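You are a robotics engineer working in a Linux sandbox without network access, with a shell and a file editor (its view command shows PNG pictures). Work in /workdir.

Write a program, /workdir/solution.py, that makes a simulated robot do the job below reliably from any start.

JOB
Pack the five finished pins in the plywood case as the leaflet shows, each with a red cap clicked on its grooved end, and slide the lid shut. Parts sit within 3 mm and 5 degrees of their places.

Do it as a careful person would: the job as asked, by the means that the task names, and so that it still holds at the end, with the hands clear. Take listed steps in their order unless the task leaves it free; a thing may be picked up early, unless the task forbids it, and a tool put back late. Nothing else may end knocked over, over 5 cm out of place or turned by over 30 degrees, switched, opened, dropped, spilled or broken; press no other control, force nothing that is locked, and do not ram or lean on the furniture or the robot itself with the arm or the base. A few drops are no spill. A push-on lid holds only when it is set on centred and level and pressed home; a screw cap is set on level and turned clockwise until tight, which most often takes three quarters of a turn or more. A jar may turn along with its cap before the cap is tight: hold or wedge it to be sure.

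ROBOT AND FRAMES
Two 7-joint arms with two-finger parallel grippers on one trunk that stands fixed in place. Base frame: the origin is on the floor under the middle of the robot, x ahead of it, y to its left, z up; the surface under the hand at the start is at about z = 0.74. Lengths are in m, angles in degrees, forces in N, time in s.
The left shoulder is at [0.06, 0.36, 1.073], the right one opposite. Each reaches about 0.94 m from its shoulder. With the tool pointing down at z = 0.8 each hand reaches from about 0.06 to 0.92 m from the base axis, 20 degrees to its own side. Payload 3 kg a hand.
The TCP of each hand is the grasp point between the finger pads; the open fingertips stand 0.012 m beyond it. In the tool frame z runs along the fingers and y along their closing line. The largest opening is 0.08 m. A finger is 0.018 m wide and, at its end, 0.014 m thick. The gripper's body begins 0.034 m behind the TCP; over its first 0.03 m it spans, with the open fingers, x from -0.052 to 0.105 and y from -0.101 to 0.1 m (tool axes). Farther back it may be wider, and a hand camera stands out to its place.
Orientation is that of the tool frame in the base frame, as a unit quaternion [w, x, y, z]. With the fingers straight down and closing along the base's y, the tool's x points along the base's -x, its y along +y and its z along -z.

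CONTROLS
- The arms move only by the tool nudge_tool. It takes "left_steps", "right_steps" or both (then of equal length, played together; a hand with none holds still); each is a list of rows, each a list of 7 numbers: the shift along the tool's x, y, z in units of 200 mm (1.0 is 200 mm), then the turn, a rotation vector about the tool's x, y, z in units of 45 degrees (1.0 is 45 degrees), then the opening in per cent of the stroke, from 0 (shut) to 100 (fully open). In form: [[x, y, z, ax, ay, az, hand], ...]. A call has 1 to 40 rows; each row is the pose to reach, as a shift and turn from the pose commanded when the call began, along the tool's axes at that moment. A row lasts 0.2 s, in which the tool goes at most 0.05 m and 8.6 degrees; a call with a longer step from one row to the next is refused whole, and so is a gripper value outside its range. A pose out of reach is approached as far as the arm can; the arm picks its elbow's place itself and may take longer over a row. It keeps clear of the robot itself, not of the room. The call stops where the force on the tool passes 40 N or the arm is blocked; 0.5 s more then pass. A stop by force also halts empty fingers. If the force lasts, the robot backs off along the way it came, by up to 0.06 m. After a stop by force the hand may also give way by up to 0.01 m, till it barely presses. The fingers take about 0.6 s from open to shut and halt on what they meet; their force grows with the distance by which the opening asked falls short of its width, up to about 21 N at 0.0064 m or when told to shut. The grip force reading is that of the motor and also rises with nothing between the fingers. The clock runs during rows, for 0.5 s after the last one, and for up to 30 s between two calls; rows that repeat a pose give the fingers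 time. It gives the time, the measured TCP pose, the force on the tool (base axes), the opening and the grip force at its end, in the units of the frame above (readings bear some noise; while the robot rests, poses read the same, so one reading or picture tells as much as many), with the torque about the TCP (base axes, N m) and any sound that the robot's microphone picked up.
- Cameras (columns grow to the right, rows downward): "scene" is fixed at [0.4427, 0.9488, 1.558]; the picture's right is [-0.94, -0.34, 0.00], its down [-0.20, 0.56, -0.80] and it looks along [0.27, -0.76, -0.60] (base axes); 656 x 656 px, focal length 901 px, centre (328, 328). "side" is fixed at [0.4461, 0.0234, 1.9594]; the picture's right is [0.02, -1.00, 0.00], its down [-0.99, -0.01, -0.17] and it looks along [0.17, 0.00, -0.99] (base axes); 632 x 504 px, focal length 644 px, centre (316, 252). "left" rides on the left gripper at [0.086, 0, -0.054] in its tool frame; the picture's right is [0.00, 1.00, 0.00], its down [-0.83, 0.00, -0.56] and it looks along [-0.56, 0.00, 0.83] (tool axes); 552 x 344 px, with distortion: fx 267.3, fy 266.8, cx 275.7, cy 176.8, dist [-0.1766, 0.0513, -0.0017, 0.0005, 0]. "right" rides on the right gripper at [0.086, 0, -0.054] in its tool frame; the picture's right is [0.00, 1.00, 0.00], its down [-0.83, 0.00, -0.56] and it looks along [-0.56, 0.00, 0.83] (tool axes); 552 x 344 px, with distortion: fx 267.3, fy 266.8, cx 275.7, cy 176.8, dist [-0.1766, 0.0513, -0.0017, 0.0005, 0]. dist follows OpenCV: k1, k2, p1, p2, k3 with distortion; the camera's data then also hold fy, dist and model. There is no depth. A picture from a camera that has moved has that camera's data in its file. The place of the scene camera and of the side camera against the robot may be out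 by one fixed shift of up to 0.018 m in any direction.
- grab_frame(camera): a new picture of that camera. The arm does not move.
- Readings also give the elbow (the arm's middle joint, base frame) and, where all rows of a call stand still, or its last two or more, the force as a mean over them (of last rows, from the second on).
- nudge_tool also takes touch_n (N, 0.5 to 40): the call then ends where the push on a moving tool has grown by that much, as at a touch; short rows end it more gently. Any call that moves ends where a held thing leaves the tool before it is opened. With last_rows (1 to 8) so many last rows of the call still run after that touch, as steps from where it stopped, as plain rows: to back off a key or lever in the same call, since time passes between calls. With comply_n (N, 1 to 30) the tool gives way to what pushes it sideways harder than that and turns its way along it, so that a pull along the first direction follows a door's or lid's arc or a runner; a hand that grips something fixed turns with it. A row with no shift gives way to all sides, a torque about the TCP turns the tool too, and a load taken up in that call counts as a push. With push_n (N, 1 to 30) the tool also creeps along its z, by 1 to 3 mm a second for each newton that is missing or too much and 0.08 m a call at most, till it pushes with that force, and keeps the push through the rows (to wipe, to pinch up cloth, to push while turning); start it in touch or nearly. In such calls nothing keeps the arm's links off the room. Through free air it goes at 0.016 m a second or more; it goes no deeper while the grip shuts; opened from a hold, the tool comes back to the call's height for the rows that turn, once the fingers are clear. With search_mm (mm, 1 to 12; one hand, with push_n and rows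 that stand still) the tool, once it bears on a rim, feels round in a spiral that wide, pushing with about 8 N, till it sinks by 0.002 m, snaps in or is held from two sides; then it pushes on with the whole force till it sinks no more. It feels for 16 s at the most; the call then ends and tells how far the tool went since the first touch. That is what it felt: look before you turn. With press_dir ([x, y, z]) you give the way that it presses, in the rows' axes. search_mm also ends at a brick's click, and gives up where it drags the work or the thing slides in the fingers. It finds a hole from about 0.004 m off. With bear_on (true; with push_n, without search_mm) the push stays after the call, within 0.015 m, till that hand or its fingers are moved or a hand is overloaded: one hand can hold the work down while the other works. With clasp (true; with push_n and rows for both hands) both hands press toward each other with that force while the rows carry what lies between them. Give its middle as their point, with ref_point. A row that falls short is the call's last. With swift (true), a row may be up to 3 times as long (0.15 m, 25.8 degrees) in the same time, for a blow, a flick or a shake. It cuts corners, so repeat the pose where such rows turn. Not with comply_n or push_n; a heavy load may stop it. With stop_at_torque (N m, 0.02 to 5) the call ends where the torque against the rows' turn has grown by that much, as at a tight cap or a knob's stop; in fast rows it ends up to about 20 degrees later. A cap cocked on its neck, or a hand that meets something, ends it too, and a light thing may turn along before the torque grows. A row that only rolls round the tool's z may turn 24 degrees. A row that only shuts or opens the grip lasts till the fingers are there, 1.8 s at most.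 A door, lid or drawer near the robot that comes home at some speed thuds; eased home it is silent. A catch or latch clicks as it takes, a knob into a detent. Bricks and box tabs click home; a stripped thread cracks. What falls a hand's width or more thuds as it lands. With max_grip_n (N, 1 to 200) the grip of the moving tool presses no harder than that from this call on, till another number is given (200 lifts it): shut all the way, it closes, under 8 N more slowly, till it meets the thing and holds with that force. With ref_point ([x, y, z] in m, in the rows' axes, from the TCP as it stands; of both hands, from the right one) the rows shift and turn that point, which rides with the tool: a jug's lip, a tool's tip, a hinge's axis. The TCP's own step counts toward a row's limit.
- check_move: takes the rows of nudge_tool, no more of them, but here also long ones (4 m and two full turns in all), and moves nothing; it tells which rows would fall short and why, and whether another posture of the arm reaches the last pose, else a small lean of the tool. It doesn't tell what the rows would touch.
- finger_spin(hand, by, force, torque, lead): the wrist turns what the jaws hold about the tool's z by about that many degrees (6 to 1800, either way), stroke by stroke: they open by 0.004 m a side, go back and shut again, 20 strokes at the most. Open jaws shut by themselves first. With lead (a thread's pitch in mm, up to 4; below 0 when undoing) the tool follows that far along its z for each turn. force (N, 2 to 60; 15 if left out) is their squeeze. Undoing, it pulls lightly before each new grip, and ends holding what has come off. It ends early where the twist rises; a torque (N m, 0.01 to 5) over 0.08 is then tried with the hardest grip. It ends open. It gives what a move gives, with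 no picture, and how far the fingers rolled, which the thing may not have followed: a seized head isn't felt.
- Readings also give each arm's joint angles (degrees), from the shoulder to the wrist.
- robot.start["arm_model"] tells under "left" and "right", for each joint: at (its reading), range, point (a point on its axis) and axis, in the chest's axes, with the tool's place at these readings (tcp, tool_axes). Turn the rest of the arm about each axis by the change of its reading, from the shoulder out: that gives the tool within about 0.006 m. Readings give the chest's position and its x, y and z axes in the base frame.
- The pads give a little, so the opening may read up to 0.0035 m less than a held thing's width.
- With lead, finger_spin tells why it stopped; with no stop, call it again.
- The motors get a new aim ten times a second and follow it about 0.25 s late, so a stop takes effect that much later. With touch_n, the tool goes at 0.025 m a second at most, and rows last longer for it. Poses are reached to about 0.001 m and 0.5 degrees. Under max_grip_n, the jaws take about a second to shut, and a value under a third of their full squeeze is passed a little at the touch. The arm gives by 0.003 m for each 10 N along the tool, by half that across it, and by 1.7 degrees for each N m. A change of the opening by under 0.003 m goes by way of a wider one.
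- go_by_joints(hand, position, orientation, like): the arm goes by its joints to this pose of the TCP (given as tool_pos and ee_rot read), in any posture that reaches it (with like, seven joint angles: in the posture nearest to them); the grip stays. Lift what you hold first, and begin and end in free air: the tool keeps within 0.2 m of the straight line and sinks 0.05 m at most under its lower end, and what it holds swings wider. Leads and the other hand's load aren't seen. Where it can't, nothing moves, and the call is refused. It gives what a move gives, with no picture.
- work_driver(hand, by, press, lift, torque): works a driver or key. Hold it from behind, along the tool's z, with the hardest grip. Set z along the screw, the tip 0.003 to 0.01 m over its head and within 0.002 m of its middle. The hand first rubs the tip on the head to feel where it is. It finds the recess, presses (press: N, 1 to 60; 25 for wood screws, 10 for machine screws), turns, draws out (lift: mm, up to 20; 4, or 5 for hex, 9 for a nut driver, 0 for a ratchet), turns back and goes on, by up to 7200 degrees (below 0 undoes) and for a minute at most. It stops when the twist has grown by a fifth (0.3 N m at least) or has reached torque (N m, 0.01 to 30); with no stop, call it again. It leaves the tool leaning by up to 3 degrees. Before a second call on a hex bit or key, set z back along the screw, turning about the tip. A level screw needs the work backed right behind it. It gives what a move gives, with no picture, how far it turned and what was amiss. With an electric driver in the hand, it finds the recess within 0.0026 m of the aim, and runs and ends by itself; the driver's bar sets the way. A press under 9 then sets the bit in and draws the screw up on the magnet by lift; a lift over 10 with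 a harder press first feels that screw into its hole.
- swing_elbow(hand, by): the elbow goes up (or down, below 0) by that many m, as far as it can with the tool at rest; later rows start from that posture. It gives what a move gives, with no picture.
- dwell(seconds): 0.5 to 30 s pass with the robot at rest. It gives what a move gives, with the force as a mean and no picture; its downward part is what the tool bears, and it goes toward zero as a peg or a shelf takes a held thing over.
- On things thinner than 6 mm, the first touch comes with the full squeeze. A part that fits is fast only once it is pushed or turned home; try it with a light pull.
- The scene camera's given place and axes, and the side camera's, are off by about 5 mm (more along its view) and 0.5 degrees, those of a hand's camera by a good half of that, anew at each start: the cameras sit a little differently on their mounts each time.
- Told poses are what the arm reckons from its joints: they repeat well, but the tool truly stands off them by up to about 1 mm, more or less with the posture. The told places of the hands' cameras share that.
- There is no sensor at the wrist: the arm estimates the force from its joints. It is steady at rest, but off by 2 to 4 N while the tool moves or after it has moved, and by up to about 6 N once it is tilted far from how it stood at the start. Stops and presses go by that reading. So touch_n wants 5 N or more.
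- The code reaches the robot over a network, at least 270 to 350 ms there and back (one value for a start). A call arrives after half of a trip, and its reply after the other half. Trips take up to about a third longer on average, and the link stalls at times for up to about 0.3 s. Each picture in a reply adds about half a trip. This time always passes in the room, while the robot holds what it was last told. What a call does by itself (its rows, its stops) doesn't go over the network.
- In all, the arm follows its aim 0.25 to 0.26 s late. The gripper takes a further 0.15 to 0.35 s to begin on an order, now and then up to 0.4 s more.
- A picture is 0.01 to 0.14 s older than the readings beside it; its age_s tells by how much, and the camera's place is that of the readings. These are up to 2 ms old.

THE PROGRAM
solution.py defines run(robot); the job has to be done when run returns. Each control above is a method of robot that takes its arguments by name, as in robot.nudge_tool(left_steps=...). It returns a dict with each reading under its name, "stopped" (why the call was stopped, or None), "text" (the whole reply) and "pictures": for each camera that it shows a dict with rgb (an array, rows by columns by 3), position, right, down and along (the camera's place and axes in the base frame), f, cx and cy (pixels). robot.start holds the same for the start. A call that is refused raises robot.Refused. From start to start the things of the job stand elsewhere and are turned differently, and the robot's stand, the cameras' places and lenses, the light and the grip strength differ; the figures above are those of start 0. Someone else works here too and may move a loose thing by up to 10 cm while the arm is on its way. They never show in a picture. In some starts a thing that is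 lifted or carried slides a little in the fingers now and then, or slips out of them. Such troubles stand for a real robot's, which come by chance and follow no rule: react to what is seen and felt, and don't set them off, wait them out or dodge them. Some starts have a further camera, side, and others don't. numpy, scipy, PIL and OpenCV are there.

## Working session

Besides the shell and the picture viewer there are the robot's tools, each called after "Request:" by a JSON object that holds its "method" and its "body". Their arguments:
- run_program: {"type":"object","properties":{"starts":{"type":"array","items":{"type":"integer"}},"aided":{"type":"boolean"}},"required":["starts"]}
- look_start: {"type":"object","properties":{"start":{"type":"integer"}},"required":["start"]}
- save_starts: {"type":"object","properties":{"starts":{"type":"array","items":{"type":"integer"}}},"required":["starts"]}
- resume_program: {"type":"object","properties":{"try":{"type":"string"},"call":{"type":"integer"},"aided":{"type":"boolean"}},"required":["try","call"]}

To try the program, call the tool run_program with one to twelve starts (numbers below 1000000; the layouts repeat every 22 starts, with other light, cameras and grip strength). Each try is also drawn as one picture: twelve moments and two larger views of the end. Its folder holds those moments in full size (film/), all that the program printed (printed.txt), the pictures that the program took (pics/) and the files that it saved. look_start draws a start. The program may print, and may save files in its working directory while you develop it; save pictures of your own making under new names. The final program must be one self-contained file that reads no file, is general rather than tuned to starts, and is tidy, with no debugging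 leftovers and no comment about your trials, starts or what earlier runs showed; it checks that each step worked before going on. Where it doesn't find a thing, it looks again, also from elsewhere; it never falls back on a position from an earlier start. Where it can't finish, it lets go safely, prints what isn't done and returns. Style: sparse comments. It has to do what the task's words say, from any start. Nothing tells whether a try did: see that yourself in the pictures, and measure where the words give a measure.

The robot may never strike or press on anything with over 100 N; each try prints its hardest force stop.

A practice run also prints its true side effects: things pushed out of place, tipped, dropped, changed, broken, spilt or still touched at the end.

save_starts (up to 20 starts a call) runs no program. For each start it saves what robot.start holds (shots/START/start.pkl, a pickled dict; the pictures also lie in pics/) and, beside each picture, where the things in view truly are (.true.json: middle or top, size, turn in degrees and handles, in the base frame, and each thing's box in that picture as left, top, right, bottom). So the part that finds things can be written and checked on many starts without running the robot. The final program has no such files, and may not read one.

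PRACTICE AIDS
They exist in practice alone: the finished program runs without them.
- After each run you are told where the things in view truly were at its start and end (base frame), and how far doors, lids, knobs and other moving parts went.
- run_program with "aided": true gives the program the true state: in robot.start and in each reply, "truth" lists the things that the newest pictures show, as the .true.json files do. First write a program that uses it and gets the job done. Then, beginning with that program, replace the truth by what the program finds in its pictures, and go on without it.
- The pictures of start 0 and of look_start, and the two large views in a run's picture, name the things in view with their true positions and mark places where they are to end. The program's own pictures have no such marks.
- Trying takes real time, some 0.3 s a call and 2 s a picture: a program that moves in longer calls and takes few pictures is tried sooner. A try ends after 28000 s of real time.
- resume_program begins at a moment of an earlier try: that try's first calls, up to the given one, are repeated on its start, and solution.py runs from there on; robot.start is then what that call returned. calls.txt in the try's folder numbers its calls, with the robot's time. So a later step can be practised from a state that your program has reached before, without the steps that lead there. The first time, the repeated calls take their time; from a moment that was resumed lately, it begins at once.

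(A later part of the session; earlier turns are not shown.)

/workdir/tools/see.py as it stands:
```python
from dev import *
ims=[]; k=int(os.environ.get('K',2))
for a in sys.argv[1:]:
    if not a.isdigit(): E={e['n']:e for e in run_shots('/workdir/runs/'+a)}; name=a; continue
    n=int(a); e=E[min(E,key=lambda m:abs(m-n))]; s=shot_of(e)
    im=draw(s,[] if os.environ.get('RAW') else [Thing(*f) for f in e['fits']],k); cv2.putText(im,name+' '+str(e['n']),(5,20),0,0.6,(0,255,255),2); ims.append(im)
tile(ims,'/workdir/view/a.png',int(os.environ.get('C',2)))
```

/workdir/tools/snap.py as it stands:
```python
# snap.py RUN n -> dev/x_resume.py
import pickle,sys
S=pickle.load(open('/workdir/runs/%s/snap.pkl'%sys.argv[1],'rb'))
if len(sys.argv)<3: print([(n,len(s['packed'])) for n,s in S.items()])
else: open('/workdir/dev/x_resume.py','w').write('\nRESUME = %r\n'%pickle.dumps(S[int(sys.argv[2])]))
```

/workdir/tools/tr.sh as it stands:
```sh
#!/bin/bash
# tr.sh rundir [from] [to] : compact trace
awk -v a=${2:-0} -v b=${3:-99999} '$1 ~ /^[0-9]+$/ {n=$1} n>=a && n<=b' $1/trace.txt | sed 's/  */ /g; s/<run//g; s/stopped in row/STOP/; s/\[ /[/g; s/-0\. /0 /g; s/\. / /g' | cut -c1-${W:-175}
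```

Request:
{"method": "run_program", "body": {"starts": [292,293,294,295,296,297,298,299,300,301,302,303]}}

```text
start 292: the program ran to its end; ended at 658 s after 312 calls; force stops 0; side effects: none; picture: runs/060_start292/film.png
truly, at the start (base frame, m): plywood case middle [0.798, -0.045, 0.769], turned -89.0 degrees; beech comb middle [0.904, -0.251, 0.75], turned -106.0 degrees; black comb middle [0.849, 0.226, 0.748], turned -93.0 degrees; beech comb middle [0.795, -0.291, 0.75], turned -88.0 degrees; black comb middle [0.919, 0.233, 0.748], turned -67.0 degrees; finished steel pin middle [0.757, 0.337, 0.823], turned -84.0 degrees; finished steel pin middle [0.761, 0.292, 0.823], turned -84.0 degrees; finished steel pin middle [0.766, 0.247, 0.823], turned -84.0 degrees; finished steel pin middle [0.771, 0.202, 0.823], turned -84.0 degrees; finished steel pin middle [0.776, 0.158, 0.823], turned -84.0 degrees; sliding plywood lid middle [0.646, -0.347, 0.752], turned -75.0 degrees; red end cap middle [0.557, 0.307, 0.749], turned -97.0 degrees; red end cap middle [0.685, 0.166, 0.749], turned -61.0 degrees; red end cap middle [0.585, 0.128, 0.749], turned -121.0 degrees; red end cap middle [0.588, 0.208, 0.749], turned -61.0 degrees; red end cap middle [0.592, 0.17, 0.749], turned -59.0 degrees
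truly, at the end (base frame, m): plywood case middle [0.797, -0.043, 0.769], turned -90.0 degrees; beech comb middle [0.76, -0.044, 0.756], turned -90.0 degrees; black comb middle [0.835, -0.043, 0.775], turned -90.0 degrees; beech comb middle [0.835, -0.043, 0.756], turned -90.0 degrees; black comb middle [0.759, -0.044, 0.775], turned -90.0 degrees; finished steel pin middle [0.796, 0.02, 0.766], turned -90.0 degrees; finished steel pin middle [0.796, -0.108, 0.766], turned -90.0 degrees; finished steel pin middle [0.796, -0.012, 0.766], turned -90.0 degrees; finished steel pin middle [0.796, -0.076, 0.766], turned -90.0 degrees; finished steel pin middle [0.795, -0.044, 0.766], turned -90.0 degrees; sliding plywood lid middle [0.793, -0.044, 0.798], turned -90.0 degrees; red end cap middle [0.865, 0.021, 0.766], turned -90.0 degrees; red end cap middle [0.865, -0.107, 0.766], turned -90.0 degrees; red end cap middle [0.865, -0.075, 0.766], turned -90.0 degrees; red end cap middle [0.865, -0.011, 0.766], turned 90.0 degrees; red end cap middle [0.864, -0.043, 0.766], turned -90.0 degrees

start 293: the program ran to its end; ended at 589 s after 179 calls; force stops 0; side effects: none; picture: runs/060_start293/film.png
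truly, at the start (base frame, m): plywood case middle [0.754, 0.006, 0.769], turned -82.0 degrees; beech comb middle [0.888, -0.263, 0.75], turned -92.0 degrees; black comb middle [0.842, 0.266, 0.748], turned -88.0 degrees; beech comb middle [0.837, -0.271, 0.75], turned -82.0 degrees; black comb middle [0.904, 0.202, 0.748], turned -81.0 degrees; finished steel pin middle [0.763, 0.381, 0.823], turned -92.0 degrees; finished steel pin middle [0.762, 0.336, 0.823], turned -92.0 degrees; finished steel pin middle [0.76, 0.291, 0.823], turned -92.0 degrees; finished steel pin middle [0.758, 0.246, 0.823], turned -92.0 degrees; finished steel pin middle [0.756, 0.201, 0.823], turned -92.0 degrees; sliding plywood lid middle [0.688, -0.335, 0.752], turned -91.0 degrees; red end cap middle [0.56, 0.284, 0.749], turned -65.0 degrees; red end cap middle [0.55, 0.202, 0.749], turned -94.0 degrees; red end cap middle [0.646, 0.254, 0.749], turned -103.0 degrees; red end cap middle [0.682, 0.158, 0.749], turned -89.0 degrees; red end cap middle [0.616, 0.144, 0.749], turned -66.0 degrees
truly, at the end (base frame, m): plywood case middle [0.65, -0.002, 0.769], turned -84.0 degrees; beech comb middle [0.888, -0.263, 0.75], turned -91.0 degrees; black comb middle [0.842, 0.266, 0.748], turned -88.0 degrees; beech comb middle [0.852, -0.274, 0.752], turned -77.0 degrees; black comb middle [0.904, 0.202, 0.748], turned -81.0 degrees; finished steel pin middle [0.763, 0.381, 0.823], turned -92.0 degrees; finished steel pin middle [0.762, 0.336, 0.823], turned -92.0 degrees; finished steel pin middle [0.76, 0.291, 0.823], turned -92.0 degrees; finished steel pin middle [0.758, 0.246, 0.823], turned -92.0 degrees; finished steel pin middle [0.756, 0.201, 0.823], turned -92.0 degrees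; sliding plywood lid middle [0.688, -0.335, 0.752], turned -91.0 degrees; red end cap middle [0.56, 0.284, 0.749], turned -65.0 degrees; red end cap middle [0.55, 0.202, 0.749], turned -94.0 degrees; red end cap middle [0.646, 0.254, 0.749], turned -103.0 degrees; red end cap middle [0.682, 0.158, 0.749], turned -89.0 degrees; red end cap middle [0.616, 0.144, 0.749], turned -66.0 degrees
[36] Setback: the beech comb left the fingers.
[73] Setback: no beech comb can be grasped where it is.
[88] Setback: no beech comb can be grasped where it is.
[103] Setback: no beech comb can be grasped where it is.
[118] Setback: no beech comb can be grasped where it is.
[133] Setback: no beech comb can be grasped where it is.
[148] Setback: no beech comb can be grasped where it is.
[163] Setback: no beech comb can be grasped where it is.
[178] Setback: no beech comb can be grasped where it is.
[178] Not done, as there were too many setbacks. Still to go in: 2 x beech comb, 5 x capped pin, 2 x black comb, 1 x lid.

start 294: the program ran to its end; ended at 659 s after 309 calls; force stops 0; side effects: none; picture: runs/060_start294/film.png
truly, at the start (base frame, m): plywood case middle [0.78, -0.042, 0.769], turned -81.0 degrees; beech comb middle [0.8, -0.266, 0.75], turned -95.0 degrees; black comb middle [0.846, 0.202, 0.748], turned -84.0 degrees; beech comb middle [0.903, -0.279, 0.75], turned -89.0 degrees; black comb middle [0.886, 0.193, 0.748], turned -90.0 degrees; finished steel pin middle [0.744, 0.306, 0.823], turned -83.0 degrees; finished steel pin middle [0.749, 0.261, 0.823], turned -83.0 degrees; finished steel pin middle [0.755, 0.217, 0.823], turned -83.0 degrees; finished steel pin middle [0.76, 0.172, 0.823], turned -83.0 degrees; finished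 steel pin middle [0.765, 0.127, 0.823], turned -83.0 degrees; sliding plywood lid middle [0.671, -0.312, 0.752], turned -79.0 degrees; red end cap middle [0.624, 0.333, 0.749], turned -70.0 degrees; red end cap middle [0.722, 0.362, 0.749], turned -79.0 degrees; red end cap middle [0.565, 0.173, 0.749], turned -122.0 degrees; red end cap middle [0.607, 0.088, 0.749], turned -76.0 degrees; red end cap middle [0.646, 0.173, 0.749], turned -97.0 degrees
truly, at the end (base frame, m): plywood case middle [0.779, -0.04, 0.769], turned -80.0 degrees; beech comb middle [0.816, -0.033, 0.756], turned -80.0 degrees; black comb middle [0.816, -0.033, 0.775], turned -80.0 degrees; beech comb middle [0.741, -0.046, 0.756], turned -80.0 degrees; black comb middle [0.741, -0.046, 0.775], turned -80.0 degrees; finished steel pin middle [0.767, 0.023, 0.766], turned -80.0 degrees; finished steel pin middle [0.788, -0.103, 0.766], turned -80.0 degrees; finished steel pin middle [0.772, -0.008, 0.766], turned -80.0 degrees; finished steel pin middle [0.782, -0.071, 0.766], turned -80.0 degrees; finished steel pin middle [0.777, -0.04, 0.766], turned -80.0 degrees; sliding plywood lid middle [0.774, -0.041, 0.798], turned -80.0 degrees; red end cap middle [0.84, 0.003, 0.766], turned -80.0 degrees; red end cap middle [0.845, -0.028, 0.766], turned 100.0 degrees; red end cap middle [0.856, -0.091, 0.766], turned -80.0 degrees; red end cap middle [0.85, -0.06, 0.766], turned 100.0 degrees; red end cap middle [0.835, 0.035, 0.766], turned -80.0 degrees

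start 295: the program ran to its end; ended at 670 s after 310 calls; force stops 0; side effects: none; picture: runs/060_start295/film.png
truly, at the start (base frame, m): plywood case middle [0.832, 0.0, 0.769], turned -91.0 degrees; beech comb middle [0.778, -0.215, 0.75], turned -78.0 degrees; black comb middle [0.83, 0.217, 0.748], turned -90.0 degrees; beech comb middle [0.843, -0.253, 0.75], turned -98.0 degrees; black comb middle [0.894, 0.258, 0.748], turned -91.0 degrees; finished steel pin middle [0.697, 0.328, 0.823], turned -86.0 degrees; finished steel pin middle [0.7, 0.283, 0.823], turned -86.0 degrees; finished steel pin middle [0.703, 0.238, 0.823], turned -86.0 degrees; finished steel pin middle [0.706, 0.193, 0.823], turned -86.0 degrees; finished steel pin middle [0.709, 0.149, 0.823], turned -86.0 degrees; sliding plywood lid middle [0.64, -0.317, 0.752], turned -81.0 degrees; red end cap middle [0.576, 0.361, 0.749], turned -103.0 degrees; red end cap middle [0.588, 0.318, 0.749], turned -85.0 degrees; red end cap middle [0.559, 0.19, 0.749], turned -86.0 degrees; red end cap middle [0.608, 0.234, 0.749], turned -118.0 degrees; red end cap middle [0.704, 0.045, 0.749], turned -115.0 degrees
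truly, at the end (base frame, m): plywood case middle [0.818, -0.002, 0.769], turned -91.0 degrees; beech comb middle [0.856, -0.002, 0.756], turned -91.0 degrees; black comb middle [0.856, -0.002, 0.775], turned -91.0 degrees; beech comb middle [0.78, -0.001, 0.756], turned -91.0 degrees; black comb middle [0.78, -0.001, 0.775], turned -91.0 degrees; finished steel pin middle [0.818, 0.062, 0.766], turned -91.0 degrees; finished steel pin middle [0.816, -0.066, 0.766], turned -91.0 degrees; finished steel pin middle [0.817, 0.03, 0.766], turned -91.0 degrees; finished steel pin middle [0.817, -0.034, 0.766], turned -91.0 degrees; finished steel pin middle [0.818, -0.002, 0.766], turned -91.0 degrees; sliding plywood lid middle [0.814, -0.002, 0.798], turned -91.0 degrees; red end cap middle [0.886, 0.029, 0.766], turned -91.0 degrees; red end cap middle [0.886, -0.035, 0.766], turned -91.0 degrees; red end cap middle [0.887, 0.061, 0.766], turned -91.0 degrees; red end cap middle [0.885, -0.067, 0.766], turned -91.0 degrees; red end cap middle [0.887, -0.003, 0.766], turned -91.0 degrees

start 296: the program ran to its end; ended at 675 s after 315 calls; force stops 0; side effects: none; picture: runs/060_start296/film.png
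truly, at the start (base frame, m): plywood case middle [0.791, -0.032, 0.769], turned -90.0 degrees; beech comb middle [0.806, -0.263, 0.75], turned -86.0 degrees; black comb middle [0.823, 0.24, 0.748], turned -71.0 degrees; beech comb middle [0.889, -0.269, 0.75], turned -112.0 degrees; black comb middle [0.937, 0.241, 0.748], turned -88.0 degrees; finished steel pin middle [0.719, 0.305, 0.823], turned -89.0 degrees; finished steel pin middle [0.72, 0.26, 0.823], turned -89.0 degrees; finished steel pin middle [0.72, 0.215, 0.823], turned -89.0 degrees; finished steel pin middle [0.72, 0.17, 0.823], turned -89.0 degrees; finished steel pin middle [0.721, 0.125, 0.823], turned -89.0 degrees; sliding plywood lid middle [0.643, -0.253, 0.752], turned -95.0 degrees; red end cap middle [0.583, 0.238, 0.749], turned -91.0 degrees; red end cap middle [0.626, 0.288, 0.749], turned -60.0 degrees; red end cap middle [0.584, 0.274, 0.749], turned -124.0 degrees; red end cap middle [0.555, 0.155, 0.749], turned -97.0 degrees; red end cap middle [0.555, 0.113, 0.749], turned -80.0 degrees
truly, at the end (base frame, m): plywood case middle [0.791, -0.032, 0.769], turned -90.0 degrees; beech comb middle [0.829, -0.033, 0.756], turned -90.0 degrees; black comb middle [0.829, -0.033, 0.775], turned -90.0 degrees; beech comb middle [0.753, -0.032, 0.756], turned -90.0 degrees; black comb middle [0.753, -0.032, 0.775], turned -90.0 degrees; finished steel pin middle [0.791, 0.032, 0.766], turned -90.0 degrees; finished steel pin middle [0.789, -0.096, 0.766], turned -90.0 degrees; finished steel pin middle [0.789, 0.0, 0.766], turned -90.0 degrees; finished steel pin middle [0.79, -0.064, 0.766], turned -90.0 degrees; finished steel pin middle [0.79, -0.032, 0.766], turned -90.0 degrees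; sliding plywood lid middle [0.786, -0.032, 0.798], turned -90.0 degrees; red end cap middle [0.859, -0.065, 0.766], turned 90.0 degrees; red end cap middle [0.86, 0.031, 0.766], turned -90.0 degrees; red end cap middle [0.859, -0.033, 0.766], turned -90.0 degrees; red end cap middle [0.858, -0.001, 0.766], turned -90.0 degrees; red end cap middle [0.858, -0.097, 0.766], turned -90.0 degrees

start 297: the program ran to its end; ended at 663 s after 308 calls; force stops 0; side effects: none; picture: runs/060_start297/film.png
truly, at the start (base frame, m): plywood case middle [0.789, -0.021, 0.769], turned -106.0 degrees; beech comb middle [0.797, -0.297, 0.75], turned -92.0 degrees; black comb middle [0.847, 0.243, 0.748], turned -87.0 degrees; beech comb middle [0.845, -0.273, 0.75], turned -91.0 degrees; black comb middle [0.919, 0.207, 0.748], turned -87.0 degrees; finished steel pin middle [0.727, 0.335, 0.823], turned -79.0 degrees; finished steel pin middle [0.735, 0.291, 0.823], turned -79.0 degrees; finished steel pin middle [0.744, 0.247, 0.823], turned -79.0 degrees; finished steel pin middle [0.753, 0.202, 0.823], turned -79.0 degrees; finished steel pin middle [0.761, 0.158, 0.823], turned -79.0 degrees; sliding plywood lid middle [0.655, -0.293, 0.752], turned -108.0 degrees; red end cap middle [0.619, 0.349, 0.749], turned -83.0 degrees; red end cap middle [0.591, 0.282, 0.749], turned -99.0 degrees; red end cap middle [0.568, 0.222, 0.749], turned -66.0 degrees; red end cap middle [0.638, 0.213, 0.749], turned -109.0 degrees; red end cap middle [0.597, 0.089, 0.749], turned -51.0 degrees
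truly, at the end (base frame, m): plywood case middle [0.788, -0.022, 0.769], turned -106.0 degrees; beech comb middle [0.825, -0.032, 0.756], turned -106.0 degrees; black comb middle [0.825, -0.032, 0.775], turned 74.0 degrees; beech comb middle [0.751, -0.011, 0.756], turned -106.0 degrees; black comb middle [0.751, -0.011, 0.775], turned -106.0 degrees; finished steel pin middle [0.805, 0.04, 0.766], turned -106.0 degrees; finished steel pin middle [0.768, -0.083, 0.766], turned -106.0 degrees; finished steel pin middle [0.795, 0.01, 0.766], turned -106.0 degrees; finished steel pin middle [0.778, -0.052, 0.766], turned -106.0 degrees; finished steel pin middle [0.787, -0.021, 0.766], turned -106.0 degrees; sliding plywood lid middle [0.784, -0.02, 0.798], turned -106.0 degrees; red end cap middle [0.844, -0.071, 0.766], turned -106.0 degrees; red end cap middle [0.871, 0.021, 0.766], turned -106.0 degrees; red end cap middle [0.862, -0.01, 0.766], turned -106.0 degrees; red end cap middle [0.835, -0.102, 0.766], turned -106.0 degrees; red end cap middle [0.854, -0.04, 0.766], turned 74.0 degrees

start 298: the program ran to its end; ended at 648 s after 306 calls; force stops 0; side effects: none; picture: runs/060_start298/film.png
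truly, at the start (base frame, m): plywood case middle [0.755, -0.026, 0.769], turned -97.0 degrees; beech comb middle [0.793, -0.25, 0.75], turned -91.0 degrees; black comb middle [0.833, 0.251, 0.748], turned -78.0 degrees; beech comb middle [0.889, -0.268, 0.75], turned -79.0 degrees; black comb middle [0.898, 0.194, 0.748], turned -83.0 degrees; finished steel pin middle [0.749, 0.314, 0.823], turned -95.0 degrees; finished steel pin middle [0.745, 0.269, 0.823], turned -95.0 degrees; finished steel pin middle [0.741, 0.224, 0.823], turned -95.0 degrees; finished steel pin middle [0.737, 0.179, 0.823], turned -95.0 degrees; finished steel pin middle [0.733, 0.134, 0.823], turned -95.0 degrees; sliding plywood lid middle [0.646, -0.302, 0.752], turned -103.0 degrees; red end cap middle [0.727, 0.384, 0.749], turned -78.0 degrees; red end cap middle [0.578, 0.316, 0.749], turned -115.0 degrees; red end cap middle [0.668, 0.278, 0.749], turned -66.0 degrees; red end cap middle [0.63, 0.194, 0.749], turned -76.0 degrees; red end cap middle [0.639, 0.127, 0.749], turned -122.0 degrees
truly, at the end (base frame, m): plywood case middle [0.756, -0.027, 0.769], turned -98.0 degrees; beech comb middle [0.793, -0.032, 0.756], turned -98.0 degrees; black comb middle [0.793, -0.032, 0.775], turned -98.0 degrees; beech comb middle [0.717, -0.022, 0.756], turned -98.0 degrees; black comb middle [0.718, -0.022, 0.775], turned -98.0 degrees; finished steel pin middle [0.763, 0.036, 0.766], turned -98.0 degrees; finished steel pin middle [0.746, -0.09, 0.766], turned -98.0 degrees; finished steel pin middle [0.759, 0.005, 0.766], turned -98.0 degrees; finished steel pin middle [0.751, -0.059, 0.766], turned -98.0 degrees; finished steel pin middle [0.754, -0.027, 0.766], turned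 -98.0 degrees; sliding plywood lid middle [0.751, -0.026, 0.798], turned -98.0 degrees; red end cap middle [0.819, -0.068, 0.766], turned 82.0 degrees; red end cap middle [0.832, 0.027, 0.766], turned -98.0 degrees; red end cap middle [0.827, -0.005, 0.766], turned -98.0 degrees; red end cap middle [0.814, -0.1, 0.766], turned -98.0 degrees; red end cap middle [0.823, -0.036, 0.766], turned -98.0 degrees

start 299: the program ran to its end; ended at 682 s after 315 calls; force stops 0; side effects: none; picture: runs/060_start299/film.png
truly, at the start (base frame, m): plywood case middle [0.787, -0.019, 0.769], turned -121.0 degrees; beech comb middle [0.882, -0.287, 0.75], turned -87.0 degrees; black comb middle [0.802, 0.249, 0.748], turned -77.0 degrees; beech comb middle [0.81, -0.294, 0.75], turned -78.0 degrees; black comb middle [0.861, 0.258, 0.748], turned -96.0 degrees; finished steel pin middle [0.717, 0.364, 0.823], turned -94.0 degrees; finished steel pin middle [0.714, 0.319, 0.823], turned -94.0 degrees; finished steel pin middle [0.711, 0.274, 0.823], turned -94.0 degrees; finished steel pin middle [0.709, 0.229, 0.823], turned -94.0 degrees; finished steel pin middle [0.706, 0.184, 0.823], turned -94.0 degrees; sliding plywood lid middle [0.683, -0.371, 0.752], turned -93.0 degrees; red end cap middle [0.589, 0.315, 0.749], turned -55.0 degrees; red end cap middle [0.569, 0.261, 0.749], turned -99.0 degrees; red end cap middle [0.568, 0.181, 0.749], turned -84.0 degrees; red end cap middle [0.622, 0.097, 0.749], turned -92.0 degrees; red end cap middle [0.635, 0.133, 0.749], turned -65.0 degrees
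truly, at the end (base frame, m): plywood case middle [0.787, -0.018, 0.769], turned -121.0 degrees; beech comb middle [0.754, 0.002, 0.756], turned -121.0 degrees; black comb middle [0.819, -0.038, 0.775], turned -121.0 degrees; beech comb middle [0.82, -0.038, 0.756], turned -121.0 degrees; black comb middle [0.754, 0.002, 0.775], turned -121.0 degrees; finished steel pin middle [0.82, 0.037, 0.766], turned -121.0 degrees; finished steel pin middle [0.753, -0.072, 0.766], turned -121.0 degrees; finished steel pin middle [0.803, 0.01, 0.766], turned -121.0 degrees; finished steel pin middle [0.769, -0.045, 0.766], turned -121.0 degrees; finished steel pin middle [0.786, -0.018, 0.766], turned -121.0 degrees; sliding plywood lid middle [0.783, -0.016, 0.798], turned -121.0 degrees; red end cap middle [0.862, -0.026, 0.766], turned -121.0 degrees; red end cap middle [0.879, 0.001, 0.766], turned -121.0 degrees; red end cap middle [0.812, -0.108, 0.766], turned -121.0 degrees; red end cap middle [0.828, -0.08, 0.766], turned 59.0 degrees; red end cap middle [0.845, -0.054, 0.766], turned -121.0 degrees

start 300: the program ran to its end; ended at 744 s after 334 calls; force stops 0; side effects: none; picture: runs/060_start300/film.png
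truly, at the start (base frame, m): plywood case middle [0.781, -0.022, 0.769], turned -118.0 degrees; beech comb middle [0.782, -0.263, 0.75], turned -92.0 degrees; black comb middle [0.852, 0.252, 0.748], turned -89.0 degrees; beech comb middle [0.932, -0.261, 0.75], turned -77.0 degrees; black comb middle [0.907, 0.217, 0.748], turned -101.0 degrees; finished steel pin middle [0.7, 0.338, 0.823], turned -84.0 degrees; finished steel pin middle [0.705, 0.294, 0.823], turned -84.0 degrees; finished steel pin middle [0.71, 0.249, 0.823], turned -84.0 degrees; finished steel pin middle [0.715, 0.204, 0.823], turned -84.0 degrees; finished steel pin middle [0.72, 0.159, 0.823], turned -84.0 degrees; sliding plywood lid middle [0.657, -0.318, 0.752], turned -80.0 degrees; red end cap middle [0.678, 0.394, 0.749], turned -79.0 degrees; red end cap middle [0.563, 0.237, 0.749], turned -61.0 degrees; red end cap middle [0.55, 0.168, 0.749], turned -87.0 degrees; red end cap middle [0.627, 0.214, 0.749], turned -124.0 degrees; red end cap middle [0.626, 0.055, 0.749], turned -70.0 degrees
truly, at the end (base frame, m): plywood case middle [0.78, -0.024, 0.769], turned -118.0 degrees; beech comb middle [0.814, -0.042, 0.756], turned -118.0 degrees; black comb middle [0.814, -0.042, 0.775], turned -118.0 degrees; beech comb middle [0.747, -0.006, 0.756], turned 62.0 degrees; black comb middle [0.747, -0.007, 0.775], turned -118.0 degrees; finished steel pin middle [0.809, 0.033, 0.766], turned -118.0 degrees; finished steel pin middle [0.749, -0.08, 0.766], turned -118.0 degrees; finished steel pin middle [0.795, 0.004, 0.766], turned -118.0 degrees; finished steel pin middle [0.764, -0.052, 0.766], turned -118.0 degrees; finished steel pin middle [0.779, -0.024, 0.766], turned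 -118.0 degrees; sliding plywood lid middle [0.777, -0.022, 0.798], turned -118.0 degrees; red end cap middle [0.84, -0.056, 0.766], turned 62.0 degrees; red end cap middle [0.87, 0.001, 0.766], turned 62.0 degrees; red end cap middle [0.81, -0.112, 0.766], turned -118.0 degrees; red end cap middle [0.825, -0.084, 0.766], turned -118.0 degrees; red end cap middle [0.856, -0.028, 0.766], turned -118.0 degrees

start 301: the program ran to its end; ended at 659 s after 306 calls; force stops 0; side effects: none; picture: runs/060_start301/film.png
truly, at the start (base frame, m): plywood case middle [0.752, -0.009, 0.769], turned -93.0 degrees; beech comb middle [0.802, -0.239, 0.75], turned -89.0 degrees; black comb middle [0.81, 0.206, 0.748], turned -101.0 degrees; beech comb middle [0.87, -0.289, 0.75], turned -68.0 degrees; black comb middle [0.866, 0.27, 0.748], turned -94.0 degrees; finished steel pin middle [0.724, 0.316, 0.823], turned -96.0 degrees; finished steel pin middle [0.719, 0.271, 0.823], turned -96.0 degrees; finished steel pin middle [0.714, 0.227, 0.823], turned -96.0 degrees; finished steel pin middle [0.71, 0.182, 0.823], turned -96.0 degrees; finished steel pin middle [0.705, 0.137, 0.823], turned -96.0 degrees; sliding plywood lid middle [0.659, -0.261, 0.752], turned -84.0 degrees; red end cap middle [0.701, 0.411, 0.749], turned -63.0 degrees; red end cap middle [0.64, 0.286, 0.749], turned -69.0 degrees; red end cap middle [0.633, 0.118, 0.749], turned -88.0 degrees; red end cap middle [0.586, 0.218, 0.749], turned -115.0 degrees; red end cap middle [0.576, 0.084, 0.749], turned -53.0 degrees
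truly, at the end (base frame, m): plywood case middle [0.751, -0.009, 0.769], turned -93.0 degrees; beech comb middle [0.79, -0.011, 0.756], turned -93.0 degrees; black comb middle [0.789, -0.011, 0.775], turned -93.0 degrees; beech comb middle [0.713, -0.007, 0.756], turned 87.0 degrees; black comb middle [0.713, -0.007, 0.775], turned -93.0 degrees; finished steel pin middle [0.754, 0.055, 0.766], turned -93.0 degrees; finished steel pin middle [0.747, -0.073, 0.766], turned -93.0 degrees; finished steel pin middle [0.752, 0.023, 0.766], turned -93.0 degrees; finished steel pin middle [0.749, -0.041, 0.766], turned -93.0 degrees; finished steel pin middle [0.749, -0.009, 0.766], turned -93.0 degrees; sliding plywood lid middle [0.747, -0.009, 0.798], turned -93.0 degrees; red end cap middle [0.82, 0.019, 0.766], turned -93.0 degrees; red end cap middle [0.816, -0.077, 0.766], turned -93.0 degrees; red end cap middle [0.818, -0.013, 0.766], turned -94.0 degrees; red end cap middle [0.823, 0.051, 0.766], turned -93.0 degrees; red end cap middle [0.818, -0.045, 0.766], turned 87.0 degrees

start 302: the program ran to its end; ended at 708 s after 323 calls; force stops 0; side effects: none; picture: runs/060_start302/film.png
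truly, at the start (base frame, m): plywood case middle [0.793, -0.028, 0.769], turned -112.0 degrees; beech comb middle [0.802, -0.269, 0.75], turned -89.0 degrees; black comb middle [0.915, 0.241, 0.748], turned -94.0 degrees; beech comb middle [0.893, -0.25, 0.75], turned -112.0 degrees; black comb middle [0.82, 0.246, 0.748], turned -64.0 degrees; finished steel pin middle [0.719, 0.351, 0.823], turned -97.0 degrees; finished steel pin middle [0.713, 0.307, 0.823], turned -97.0 degrees; finished steel pin middle [0.708, 0.262, 0.823], turned -97.0 degrees; finished steel pin middle [0.703, 0.217, 0.823], turned -97.0 degrees; finished steel pin middle [0.697, 0.173, 0.823], turned -97.0 degrees; sliding plywood lid middle [0.67, -0.324, 0.752], turned -83.0 degrees; red end cap middle [0.592, 0.269, 0.749], turned -105.0 degrees; red end cap middle [0.631, 0.316, 0.749], turned -66.0 degrees; red end cap middle [0.585, 0.23, 0.749], turned -85.0 degrees; red end cap middle [0.582, 0.153, 0.749], turned -71.0 degrees; red end cap middle [0.614, 0.195, 0.749], turned -97.0 degrees
truly, at the end (base frame, m): plywood case middle [0.793, -0.027, 0.769], turned -112.0 degrees; beech comb middle [0.828, -0.041, 0.756], turned -112.0 degrees; black comb middle [0.757, -0.013, 0.775], turned -112.0 degrees; beech comb middle [0.757, -0.013, 0.756], turned -112.0 degrees; black comb middle [0.828, -0.041, 0.775], turned -112.0 degrees; finished steel pin middle [0.816, 0.033, 0.766], turned -112.0 degrees; finished steel pin middle [0.768, -0.086, 0.766], turned -112.0 degrees; finished steel pin middle [0.804, 0.003, 0.766], turned -112.0 degrees; finished steel pin middle [0.78, -0.056, 0.766], turned -112.0 degrees; finished steel pin middle [0.792, -0.027, 0.766],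 turned -112.0 degrees; sliding plywood lid middle [0.789, -0.025, 0.798], turned -112.0 degrees; red end cap middle [0.856, -0.053, 0.766], turned -112.0 degrees; red end cap middle [0.88, 0.007, 0.766], turned -112.0 degrees; red end cap middle [0.844, -0.082, 0.766], turned -112.0 degrees; red end cap middle [0.832, -0.112, 0.766], turned -112.0 degrees; red end cap middle [0.868, -0.023, 0.766], turned -112.0 degrees

start 303: the program ran to its end; ended at 879 s after 393 calls; force stops 0; side effects: none; picture: runs/060_start303/film.png
truly, at the start (base frame, m): plywood case middle [0.809, -0.049, 0.769], turned -89.0 degrees; beech comb middle [0.673, -0.127, 0.75], turned -108.0 degrees; black comb middle [0.818, 0.266, 0.748], turned -83.0 degrees; beech comb middle [0.824, -0.255, 0.75], turned -119.0 degrees; black comb middle [0.87, 0.156, 0.748], turned -90.0 degrees; finished steel pin middle [0.745, 0.3, 0.823], turned -100.0 degrees; finished steel pin middle [0.737, 0.256, 0.823], turned -100.0 degrees; finished steel pin middle [0.729, 0.211, 0.823], turned -100.0 degrees; finished steel pin middle [0.72, 0.167, 0.823], turned -100.0 degrees; finished steel pin middle [0.712, 0.123, 0.823], turned -100.0 degrees; sliding plywood lid middle [0.642, -0.359, 0.752], turned -98.0 degrees; red end cap middle [0.644, 0.358, 0.749], turned -111.0 degrees; red end cap middle [0.598, 0.236, 0.749], turned -95.0 degrees; red end cap middle [0.616, 0.293, 0.749], turned -87.0 degrees; red end cap middle [0.599, 0.071, 0.749], turned -76.0 degrees; red end cap middle [0.555, 0.095, 0.749], turned -68.0 degrees
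truly, at the end (base frame, m): plywood case middle [0.809, -0.046, 0.769], turned -89.0 degrees; beech comb middle [0.847, -0.045, 0.756], turned -89.0 degrees; black comb middle [0.847, -0.045, 0.775], turned 91.0 degrees; beech comb middle [0.77, -0.047, 0.756], turned -89.0 degrees; black comb middle [0.771, -0.047, 0.775], turned -89.0 degrees; finished steel pin middle [0.807, 0.018, 0.766], turned -89.0 degrees; finished steel pin middle [0.809, -0.11, 0.766], turned -89.0 degrees; finished steel pin middle [0.807, -0.014, 0.766], turned -89.0 degrees; finished steel pin middle [0.808, -0.078, 0.766], turned -89.0 degrees; finished steel pin middle [0.808, -0.046, 0.766], turned -89.0 degrees; sliding plywood lid middle [0.804, -0.046, 0.798], turned -89.0 degrees; red end cap middle [0.878, -0.108, 0.766], turned -89.0 degrees; red end cap middle [0.876, 0.02, 0.766], turned -89.0 degrees; red end cap middle [0.876, -0.013, 0.766], turned -89.0 degrees; red end cap middle [0.877, -0.044, 0.766], turned 91.0 degrees; red end cap middle [0.877, -0.076, 0.766], turned -89.0 degrees
[48] Setback: the beech comb left the fingers.
[122] Setback: the beech comb does not go down in its slot.
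```

```bash
cd /workdir; W=170 tools/tr.sh runs/060_start293 28 76 | grep -v " LOOK" | head -70; ./py tools/snap.py 060_start293; K=2 C=2 ./py tools/see.py 060_start293 70 72
```

```text
 28 59.7 r let_go<slide_case<bring_case [616.3 -8.3 88.9] yaw 96.0 [0.2 0.3] w 28.8 F [-0.4 -0.3 1.8] q 14 39 19 102 -18 42 -53 
 29 61.4 r slide_case<bring_case<pack_comb [670.6 -3.9 129.3] yaw 96.0 [-0.1 -0.2] w 28.8 F [1.1 -1 1.4] q 15 43 19 88 -17 52 -56 
 fit confirm<slide_case<bring_case case [699.4 0.1 0 0 0 5.8] d [-0.6 0.1 0 0 0 -0.2] 0.99 
 31 66.1 r travel<go<grasp [834 -286.4 71.4] yaw 98.3 [0.7 -3.5] w 31.8 F [0.3 0.2 0.9] q -4 60 15 65 -16 53 -86 
 fit confirm<grasp<take beech comb [836.1 -270.2 0 0 0 8 ] d [-0.2 0.4 0 0 0 -0.1] 0.90 
 33 68.7 r grasp<take<tackle [835.9 -287 49.3] yaw 97.6 [0.4 -4.2] w 31.8 F [-0.6 0.2 2.6] q -4 63 15 64 -16 51 -85 
 34 70.8 r grasp<take<tackle [838.1 -285.5 22.1] yaw 98.1 [0.4 -3.8] w 31.8 F [-0.4 -0.4 1.8] q -3 67 14 60 -17 51 -86 
 35 72.5 r set_jaws<close_on<grasp [838 -285.8 22 ] yaw 98.1 [0.4 -3.8] w 11.3 F [-0.1 -0.4 2.3] q -3 67 14 60 -17 51 -86 
 36 74.1 r lift<take<tackle [838 -285.8 62.2] yaw 98.1 [0.4 -3.8] w 0.0 F [0.2 -0.5 1.1] q -4 62 15 63 -16 53 -86 
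##### Setback: the beech comb left the fingers.
 37 75.6 r set_jaws<let_go<draw_back [837.9 -285.7 62.1] yaw 98.1 [0.4 -3.8] w 10.0 F [-0.2 -0.8 1.5] q -4 62 15 63 -16 53 -86 
 38 77.3 r let_go<draw_back [835.9 -286.6 91.9] yaw 98.1 [0.4 -3.8] w 10.0 F [-0.4 -1.6 1.6] q -4 59 15 65 -16 54 -86 
 39 79.4 r rise<draw_back [836 -286.7 225.3] yaw 98.1 [0.4 -3.8] w 10.0 F [-0.2 0.2 2.3] q -5 49 17 63 -14 66 -87 
 SNAP 39 hunt beech comb
 40 83.9 r travel<go<look_round [779.5 -270.3 259.9] yaw 0.1 [-0.1 0 ] w 80.0 F [0.3 -1.2 1.2] q 5 36 2 77 -2 67 8 
 42 88.2 r travel<go<look_round [821.9 -325 259.9] yaw 75.0 [0.3 0 ] w 80.0 F [-1.6 -0.7 1.4] q -5 46 13 61 -10 74 -68 
 44 92.2 r travel<go<look_round [822.3 -303.2 259.7] yaw 150.1 [0.1 -0.1] w 80.0 F [0.2 -0.8 1.1] q -10 48 24 60 -18 75 -138 
 fit confirm<look_round<hunt lid [687.9 -334.3 0 0 0 -1.3] d [-0.1 -0.1 0 0 0 0.1] 0.96 
 fit confirm<look_round<hunt beech comb [888.5 -261.7 0 0 0 -1.5] d [0.4 0.6 0 0 0 0.5] 0.82 
 STRAY beech comb [836.5 -269.9 770 ] found 6s
 fit hunt<account beech comb [845.9 -274.5 4 -4.8 41.1 12.6] d [0 0 0 0 0 0.] 0.75 
 46 103.8 r travel<go<look_round [819.8 -273 134.8] yaw -0.2 [-0.2 -0.1] w 80.0 F [-1.5 -0.4 1.6] q 7 53 -1 67 0 60 7 
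 48 108.6 r travel<go<look_round [842.7 -301.5 135.1] yaw 75.0 [-0.1 0.1] w 80.0 F [0 -0.8 1.3] q -2 60 11 55 -11 66 -67 
 50 112.7 r travel<go<look_round [839.7 -291.4 135.2] yaw 149.9 [0.1 0.2] w 80.0 F [-0.5 -0.5 1.8] q -7 60 22 56 -21 67 -137 
 fit confirm<look_round<hunt lid [687.1 -334.6 0 0 0 -1.4] d [-0.8 -0.4 0 0 0 -0.1] 1.00 
 fit confirm<look_round<hunt beech comb [888.5 -261.7 0 0 0 -1.6] d [0.1 0 0 0 0 -0.1] 0.82 
 STRAY beech comb [852.3 -273 770 ] found 6s
 fit hunt<account beech comb [845.6 -274.8 4.5 -4.7 39.1 12.6] d [0 0 0 0 0 -0.] 0.77 
 SNAP 51 beech comb 0
 SNAP 51 tackle beech comb
 52 126.8 r travel<go<grasp [615.9 -9.1 97.2] yaw 95.8 [0.1 -0.1] w 31.4 F [-0.1 -0.4 1.4] q 16 38 18 102 -16 42 -54 
 fit confirm<grasp<slide_case case [699.1 0.5 0 0 0 5.8] d [-0.3 0.5 0 0 0 0 ] 0.97 
 54 129.6 r grasp<slide_case<make_room [615.9 -7.9 76.1] yaw 95.8 [0.1 -0.1] w 31.4 F [-0.5 -0.9 1.6] q 17 40 17 101 -17 41 -53 
 55 131.6 r grasp<slide_case<make_room [615.9 -7.7 48.2] yaw 95.8 [0 -0.2] w 31.4 F [-0.7 -1.4 1.3] q 17 44 16 100 -18 38 -52 
 56 133.3 r set_jaws<close_on<grasp [615.9 -7.7 48.4] yaw 95.9 [0.1 -0.1] w 8.8 F [-0.8 -1.4 1.9] q 17 44 16 100 -18 38 -52 
 57 135.6 r slide_case<make_room<tackle [566.4 -8.8 48.3] yaw 95.9 [-0.2 0.1] w 8.8 F [0.1 -0.2 2.1] q 18 38 16 111 -19 34 -49 
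 58 137.1 r set_jaws<let_go<slide_case [566.5 -8.8 48.3] yaw 95.9 [-0.2 0.1] w 28.8 F [0.1 -0.5 2 ] q 18 38 16 111 -19 34 -49 
 59 139.0 r let_go<slide_case<make_room [566.7 -8.7 88 ] yaw 95.9 [-0.2 0.1] w 28.8 F [-1.1 -0.3 1.6] q 17 34 18 112 -17 37 -50 
 60 140.7 r slide_case<make_room<tackle [620 -3 129.9] yaw 95.9 [-0.2 0.1] w 28.8 F [0.8 -0.8 2.1] q 16 36 19 100 -15 47 -54 
 fit confirm<slide_case<make_room case [649 -0.7 0 0 0 5.8] d [-0.5 -0.7 0 0 0 0 ] 0.98 
 SNAP 61 hunt beech comb
 62 147.3 r travel<go<look_round [792.2 -262.4 258.4] yaw -0.3 [-0.1 0.3] w 80.0 F [0.6 -0.2 2.1] q 7 39 1 72 0 69 8 
 64 151.9 r travel<go<look_round [835.7 -316.8 260.1] yaw 75.1 [0.1 -0.2] w 80.0 F [-0.4 -1 2.4] q -3 51 11 53 -9 77 -69 
 66 156.1 r travel<go<look_round [818.1 -296.9 259.4] yaw 150.1 [0.2 -0.1] w 80.0 F [1 -2.2 1.7] q -9 47 23 62 -17 74 -138 
 fit confirm<look_round<hunt lid [687.8 -334.2 0 0 0 -1.5] d [0.7 0.5 0 0 0 -0.1] 0.96 
 fit confirm<look_round<hunt beech comb [845.7 -274.3 4.5 -4.7 39.1 12.6] d [0.1 0.4 0.1 0 0 0 ] 0.67 
 STRAY beech comb [888.5 -261.7 770 ] found 6s
 fit hunt<account<fetch beech comb [888.5 -261.8 0 0 0 -1.5] d [0 0 0 0 0 -0.] 0.84 
 68 168.7 r travel<go<look_round [820.9 -262.1 135.1] yaw 0.1 [-0.2 0.1] w 80.0 F [-1.4 -1.3 2.1] q 8 54 -2 65 2 61 7 
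 70 172.8 r travel<go<look_round [842 -290.4 134.5] yaw 74.9 [-0.1 -0.1] w 80.0 F [-0.4 0.2 2.6] q 0 59 10 56 -10 66 -66 
 72 177.5 r travel<go<look_round [839 -280.5 135.1] yaw 150.0 [0.1 -0.1] w 80.0 F [0.5 -1.3 1.5] q -6 60 21 57 -20 66 -137 
 fit confirm<look_round<hunt lid [687.1 -334.5 0 0 0 -1.4] d [-0.8 -0.3 0 0 0 0 ] 1.00 
 fit confirm<look_round<hunt beech comb [845.9 -274.7 4.5 -4.6 39.1 12.5] d [0.1 -0.5 0.1 0 0 -0.1] 0.70 
 STRAY beech comb [888.5 -261.8 770 ] found 7s
 fit hunt<account<fetch beech comb [888.1 -262.1 0 0 0 -1.5] d [0 0 0 0 0 -0.] 0.86 
 SNAP 73 tackle beech comb
##### Setback: no beech comb can be grasped where it is.
 74 195.0 r set_jaws<let_go<draw_back [839 -280.4 135.1] yaw 150.0 [0.1 0 ] w 80.0 F [-0.2 -1.7 0.7] q -6 60 21 57 -20 66 -137 
 75 196.7 r let_go<draw_back [838.9 -280.3 164.8] yaw 150.0 [0.1 0 ] w 80.0 F [0.5 0.2 1.1] q -6 58 22 56 -20 69 -137 
 76 198.4 r rise<draw_back [839 -280.7 225.1] yaw 150.0 [0.1 -0.1] w 80.0 F [0.4 -0.4 1.5] q -6 55 22 52 -19 76 -138 
 SNAP 76 hunt beech comb
[(20, 0), (39, 0), (51, 0), (61, 0), (73, 0), (76, 0), (88, 0), (91, 0), (103, 0), (106, 0), (118, 0), (121, 0), (133, 0), (136, 0), (148, 0), (151, 0), (163, 0), (166, 0), (178, 0)]
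```

View /workdir/view/a.png

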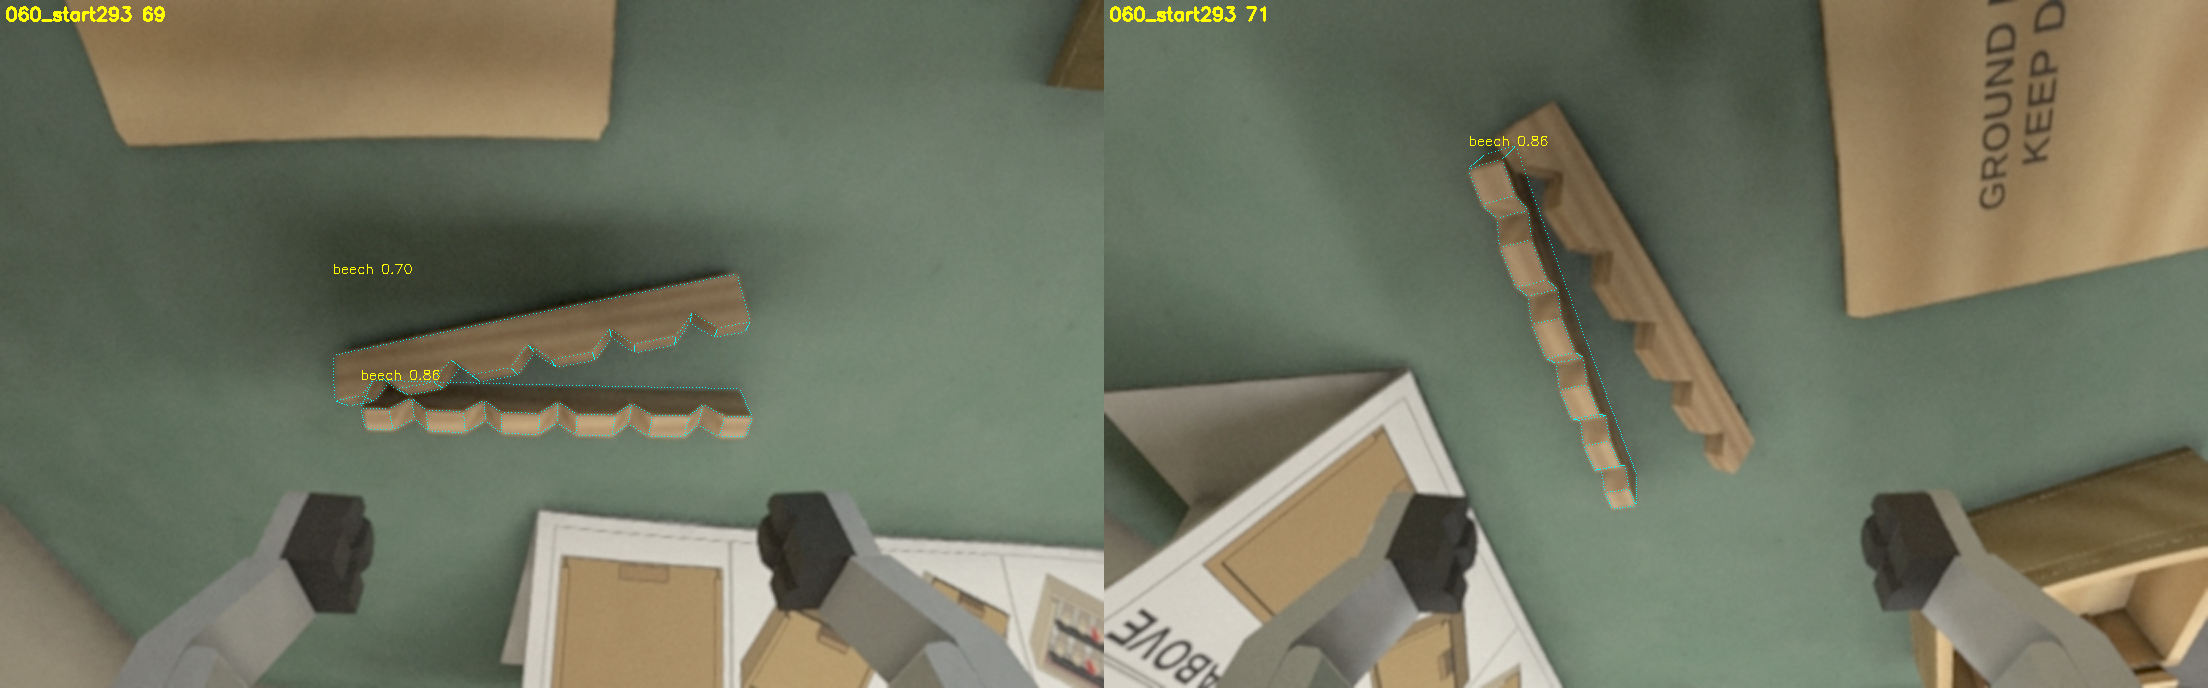

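```bash
cd /workdir; cat tools/see.py | cut -c1-200; ls runs/060_start293/pics | sed -n 1,60p | tr '\n' ' '; cat src/b_shapes.py | sed -n 60,139p
```

```text
from dev import *
ims=[]; k=int(os.environ.get('K',2))
for a in sys.argv[1:]:
    if not a.isdigit(): E={e['n']:e for e in run_shots('/workdir/runs/'+a)}; name=a; continue
    n=int(a); e=E[min(E,key=lambda m:abs(m-n))]; s=shot_of(e)
    im=draw(s,[] if os.environ.get('RAW') else [Thing(*f) for f in e['fits']],k); cv2.putText(im,name+' '+str(e['n']),(5,20),0,0.6,(0,255,255),2); ims.append(im)
tile(ims,'/workdir/view/a.png',int(os.environ.get('C',2)))
000_left.json 000_left.png 000_right.json 000_right.png 000_scene.json 000_scene.png 000_side.json 000_side.png 004_left.json 004_left.png 006_left.json 006_left.png 009_left.json 009_left.png 011_left.json 011_left.png 016_right.json 016_right.png 019_right.json 019_right.png 021_right.json 021_right.png 024_right.json 024_right.png 026_right.json 026_right.png 037_right.json 037_right.png 040_right.json 040_right.png 051_right.json 051_right.png 054_right.json 054_right.png 056_right.json 056_right.png 059_right.json 059_right.png 061_right.json 061_right.png 064_right.json 064_right.png 067_right.json 067_right.png 076_right.json 076_right.png 079_right.json 079_right.png 081_right.json 081_right.png 084_right.json 084_right.png 087_right.json 087_right.png 089_right.json 089_right.png 091_right.json 091_right.png 098_right.json 098_right.png def loop(x, y, z):
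    return [(x[0], y[0], z), (x[1], y[0], z), (x[1], y[1], z), (x[0], y[1], z), (x[0], y[0], z)]


def posts(x, y, z):
    return [[(a, b, z[0]), (a, b, z[1])] for a in x for b in y]


def drum(radius, z):
    return [(radius * np.cos(a), radius * np.sin(a), h) for a in np.arange(12) * np.pi / 6 for h in z]


FLOOR, LEDGE, RIM = 6.0, 46.2, 58.0
INNER_X, INNER_Y, SLOT_X, PITCH = 79.25, 85.25, 38.0, 32.0
PIN_LEVEL, PIN_FOOT, PIN_LENGTH, CAPPED_LENGTH, HOLE_PITCH = 26.5, 8.0, 150.0, 153.0, 45.0
HANDLE_X, PLATE, HANDLE_TOP = -71.5, 4.0, 24.0


def case_shape(rim_only=False):
    x, y = INNER_X, INNER_Y
    solids = [corners((-88, 88), (-95, 95), (0, FLOOR)), corners((-88, -x), (-95, 95), (0, LEDGE)),
              corners((x, 88), (-95, 95), (0, RIM))]
    rim, lower = [], [loop((-x, x), (-y, y), FLOOR)]
    for s in (-1, 1):
        solids += [corners((-88, 88), (s * y, s * 95), (0, LEDGE)), corners((-76, 88), (s * y, s * 95), (52.2, RIM)),
                   corners((-76, 88), (s * 90.5, s * 95), (0, RIM))]
        solids += [corners((c - 12.4, c + 12.4), (s * 78.7, s * y), (0, 44)) for c in (-SLOT_X, SLOT_X)]
        rim.append([(x, 0, RIM), (x, s * y, RIM), (-76, s * y, RIM), (-76, s * 95, RIM), (88, s * 95, RIM), (88, 0, RIM)])
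        lower += [[(-x, 0, LEDGE), (-x, s * y, LEDGE), (x, s * y, LEDGE)],
                  [(-88, 0, LEDGE), (-88, s * 95, LEDGE), (-88, s * 95, 0)], [(88, s * 95, 0), (88, s * 95, RIM)]]
    return Shape((176, 190, RIM), solids, rim if rim_only else rim + lower, spacing=2.5)


def comb_shape(teeth, back, **options):
    """A comb with the tips of its teeth and its back at those heights."""
    root, ends = teeth + 8 * np.sign(back - teeth), [(84.5, back), (-84.5, back)]
    edge = [(-84.5, teeth), *[(y + 8 * k, teeth if k else root) for y in PITCH * np.arange(-2, 3) for k in (-1, 0, 1)],
            (84.5, teeth)]
    solids = [[(x, y, z) for x in (-6, 6) for y, h in pair for z in (back, h)] for pair in zip(edge, edge[1:])]
    lines = [[(x, y, z) for y, z in edge + ends + edge[:1]] for x in (-6, 6)]
    lines += [[(-6, y, z), (6, y, z)] for y, z in edge + ends]
    solids.append(corners((-6, 6), (-84.5, 84.5), (back, root)))
    return Shape((12, 169, max(teeth, back)), solids, lines, spacing=1.5, **options)


def block_shape():
    x, y = (-35, 35), (-115, 115)
    lines = [loop(x, y, 32)] + posts(x, y, (0, 32)) + [[(x[0], end, 0), (x[1], end, 0)] for end in y]
    return Shape((70, 230, 32), [corners(x, y, (0, 32))], lines, spacing=2.5)


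def lid_shape():
    x, y = (HANDLE_X - 8, HANDLE_X + 8), (-27.5, 27.5)
    plate = [(-83.5, -89.5), (77.5, -89.5), (83.5, -86.5), (83.5, 86.5), (77.5, 89.5), (-83.5, 89.5), (-83.5, -89.5)]
    solids = [[(*p, z) for p in plate for z in (0, PLATE)], corners(x, y, (0, HANDLE_TOP))]
    lines = [[(*p, PLATE) for p in plate], loop(x, y, HANDLE_TOP)] + posts(x, y, (PLATE, HANDLE_TOP))
    return Shape((167, 179, PLATE), solids, lines)


def cap_profile(z):
    return [(0, z), (8.5, z), (8.5, z + 16.5), (7.0, z + 18), (0, z + 18)]


PIN_PROFILE = [(0, 0), (5, 0), (6, 1), (6, PIN_LENGTH - 1), (5, PIN_LENGTH), (0, PIN_LENGTH)]
SHAPES = {
    'case': case_shape(),
    'rim': case_shape(rim_only=True),
    'beech comb': comb_shape(20, 0),
    'black comb': comb_shape(0, 17, plain=0.045),
    'block': block_shape(),
    'lid': lid_shape(),
    'cap': Shape((17, 17, 18), [drum(7.0, (0.5, 17.5))], turned=[cap_profile(0)], spacing=1.0),
    'pin': Shape((12, 12, PIN_LENGTH), [drum(5.0, (1, 149))], turned=[PIN_PROFILE]),
    'capped pin': Shape((17, 17, CAPPED_LENGTH), [drum(5.0, (1, 149)), drum(8.3, (135.2, 151))],
                        turned=[PIN_PROFILE, cap_profile(CAPPED_LENGTH - 18)], spacing=1.5),
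}
FINGER_CORNERS = np.r_[corners((-11, 11), (-0.5, 17), (-7, 14)), corners((-13, 13), (8, 29), (-45, -18))]
FINGER = Shape((0, 0, 0), [FINGER_CORNERS])
```

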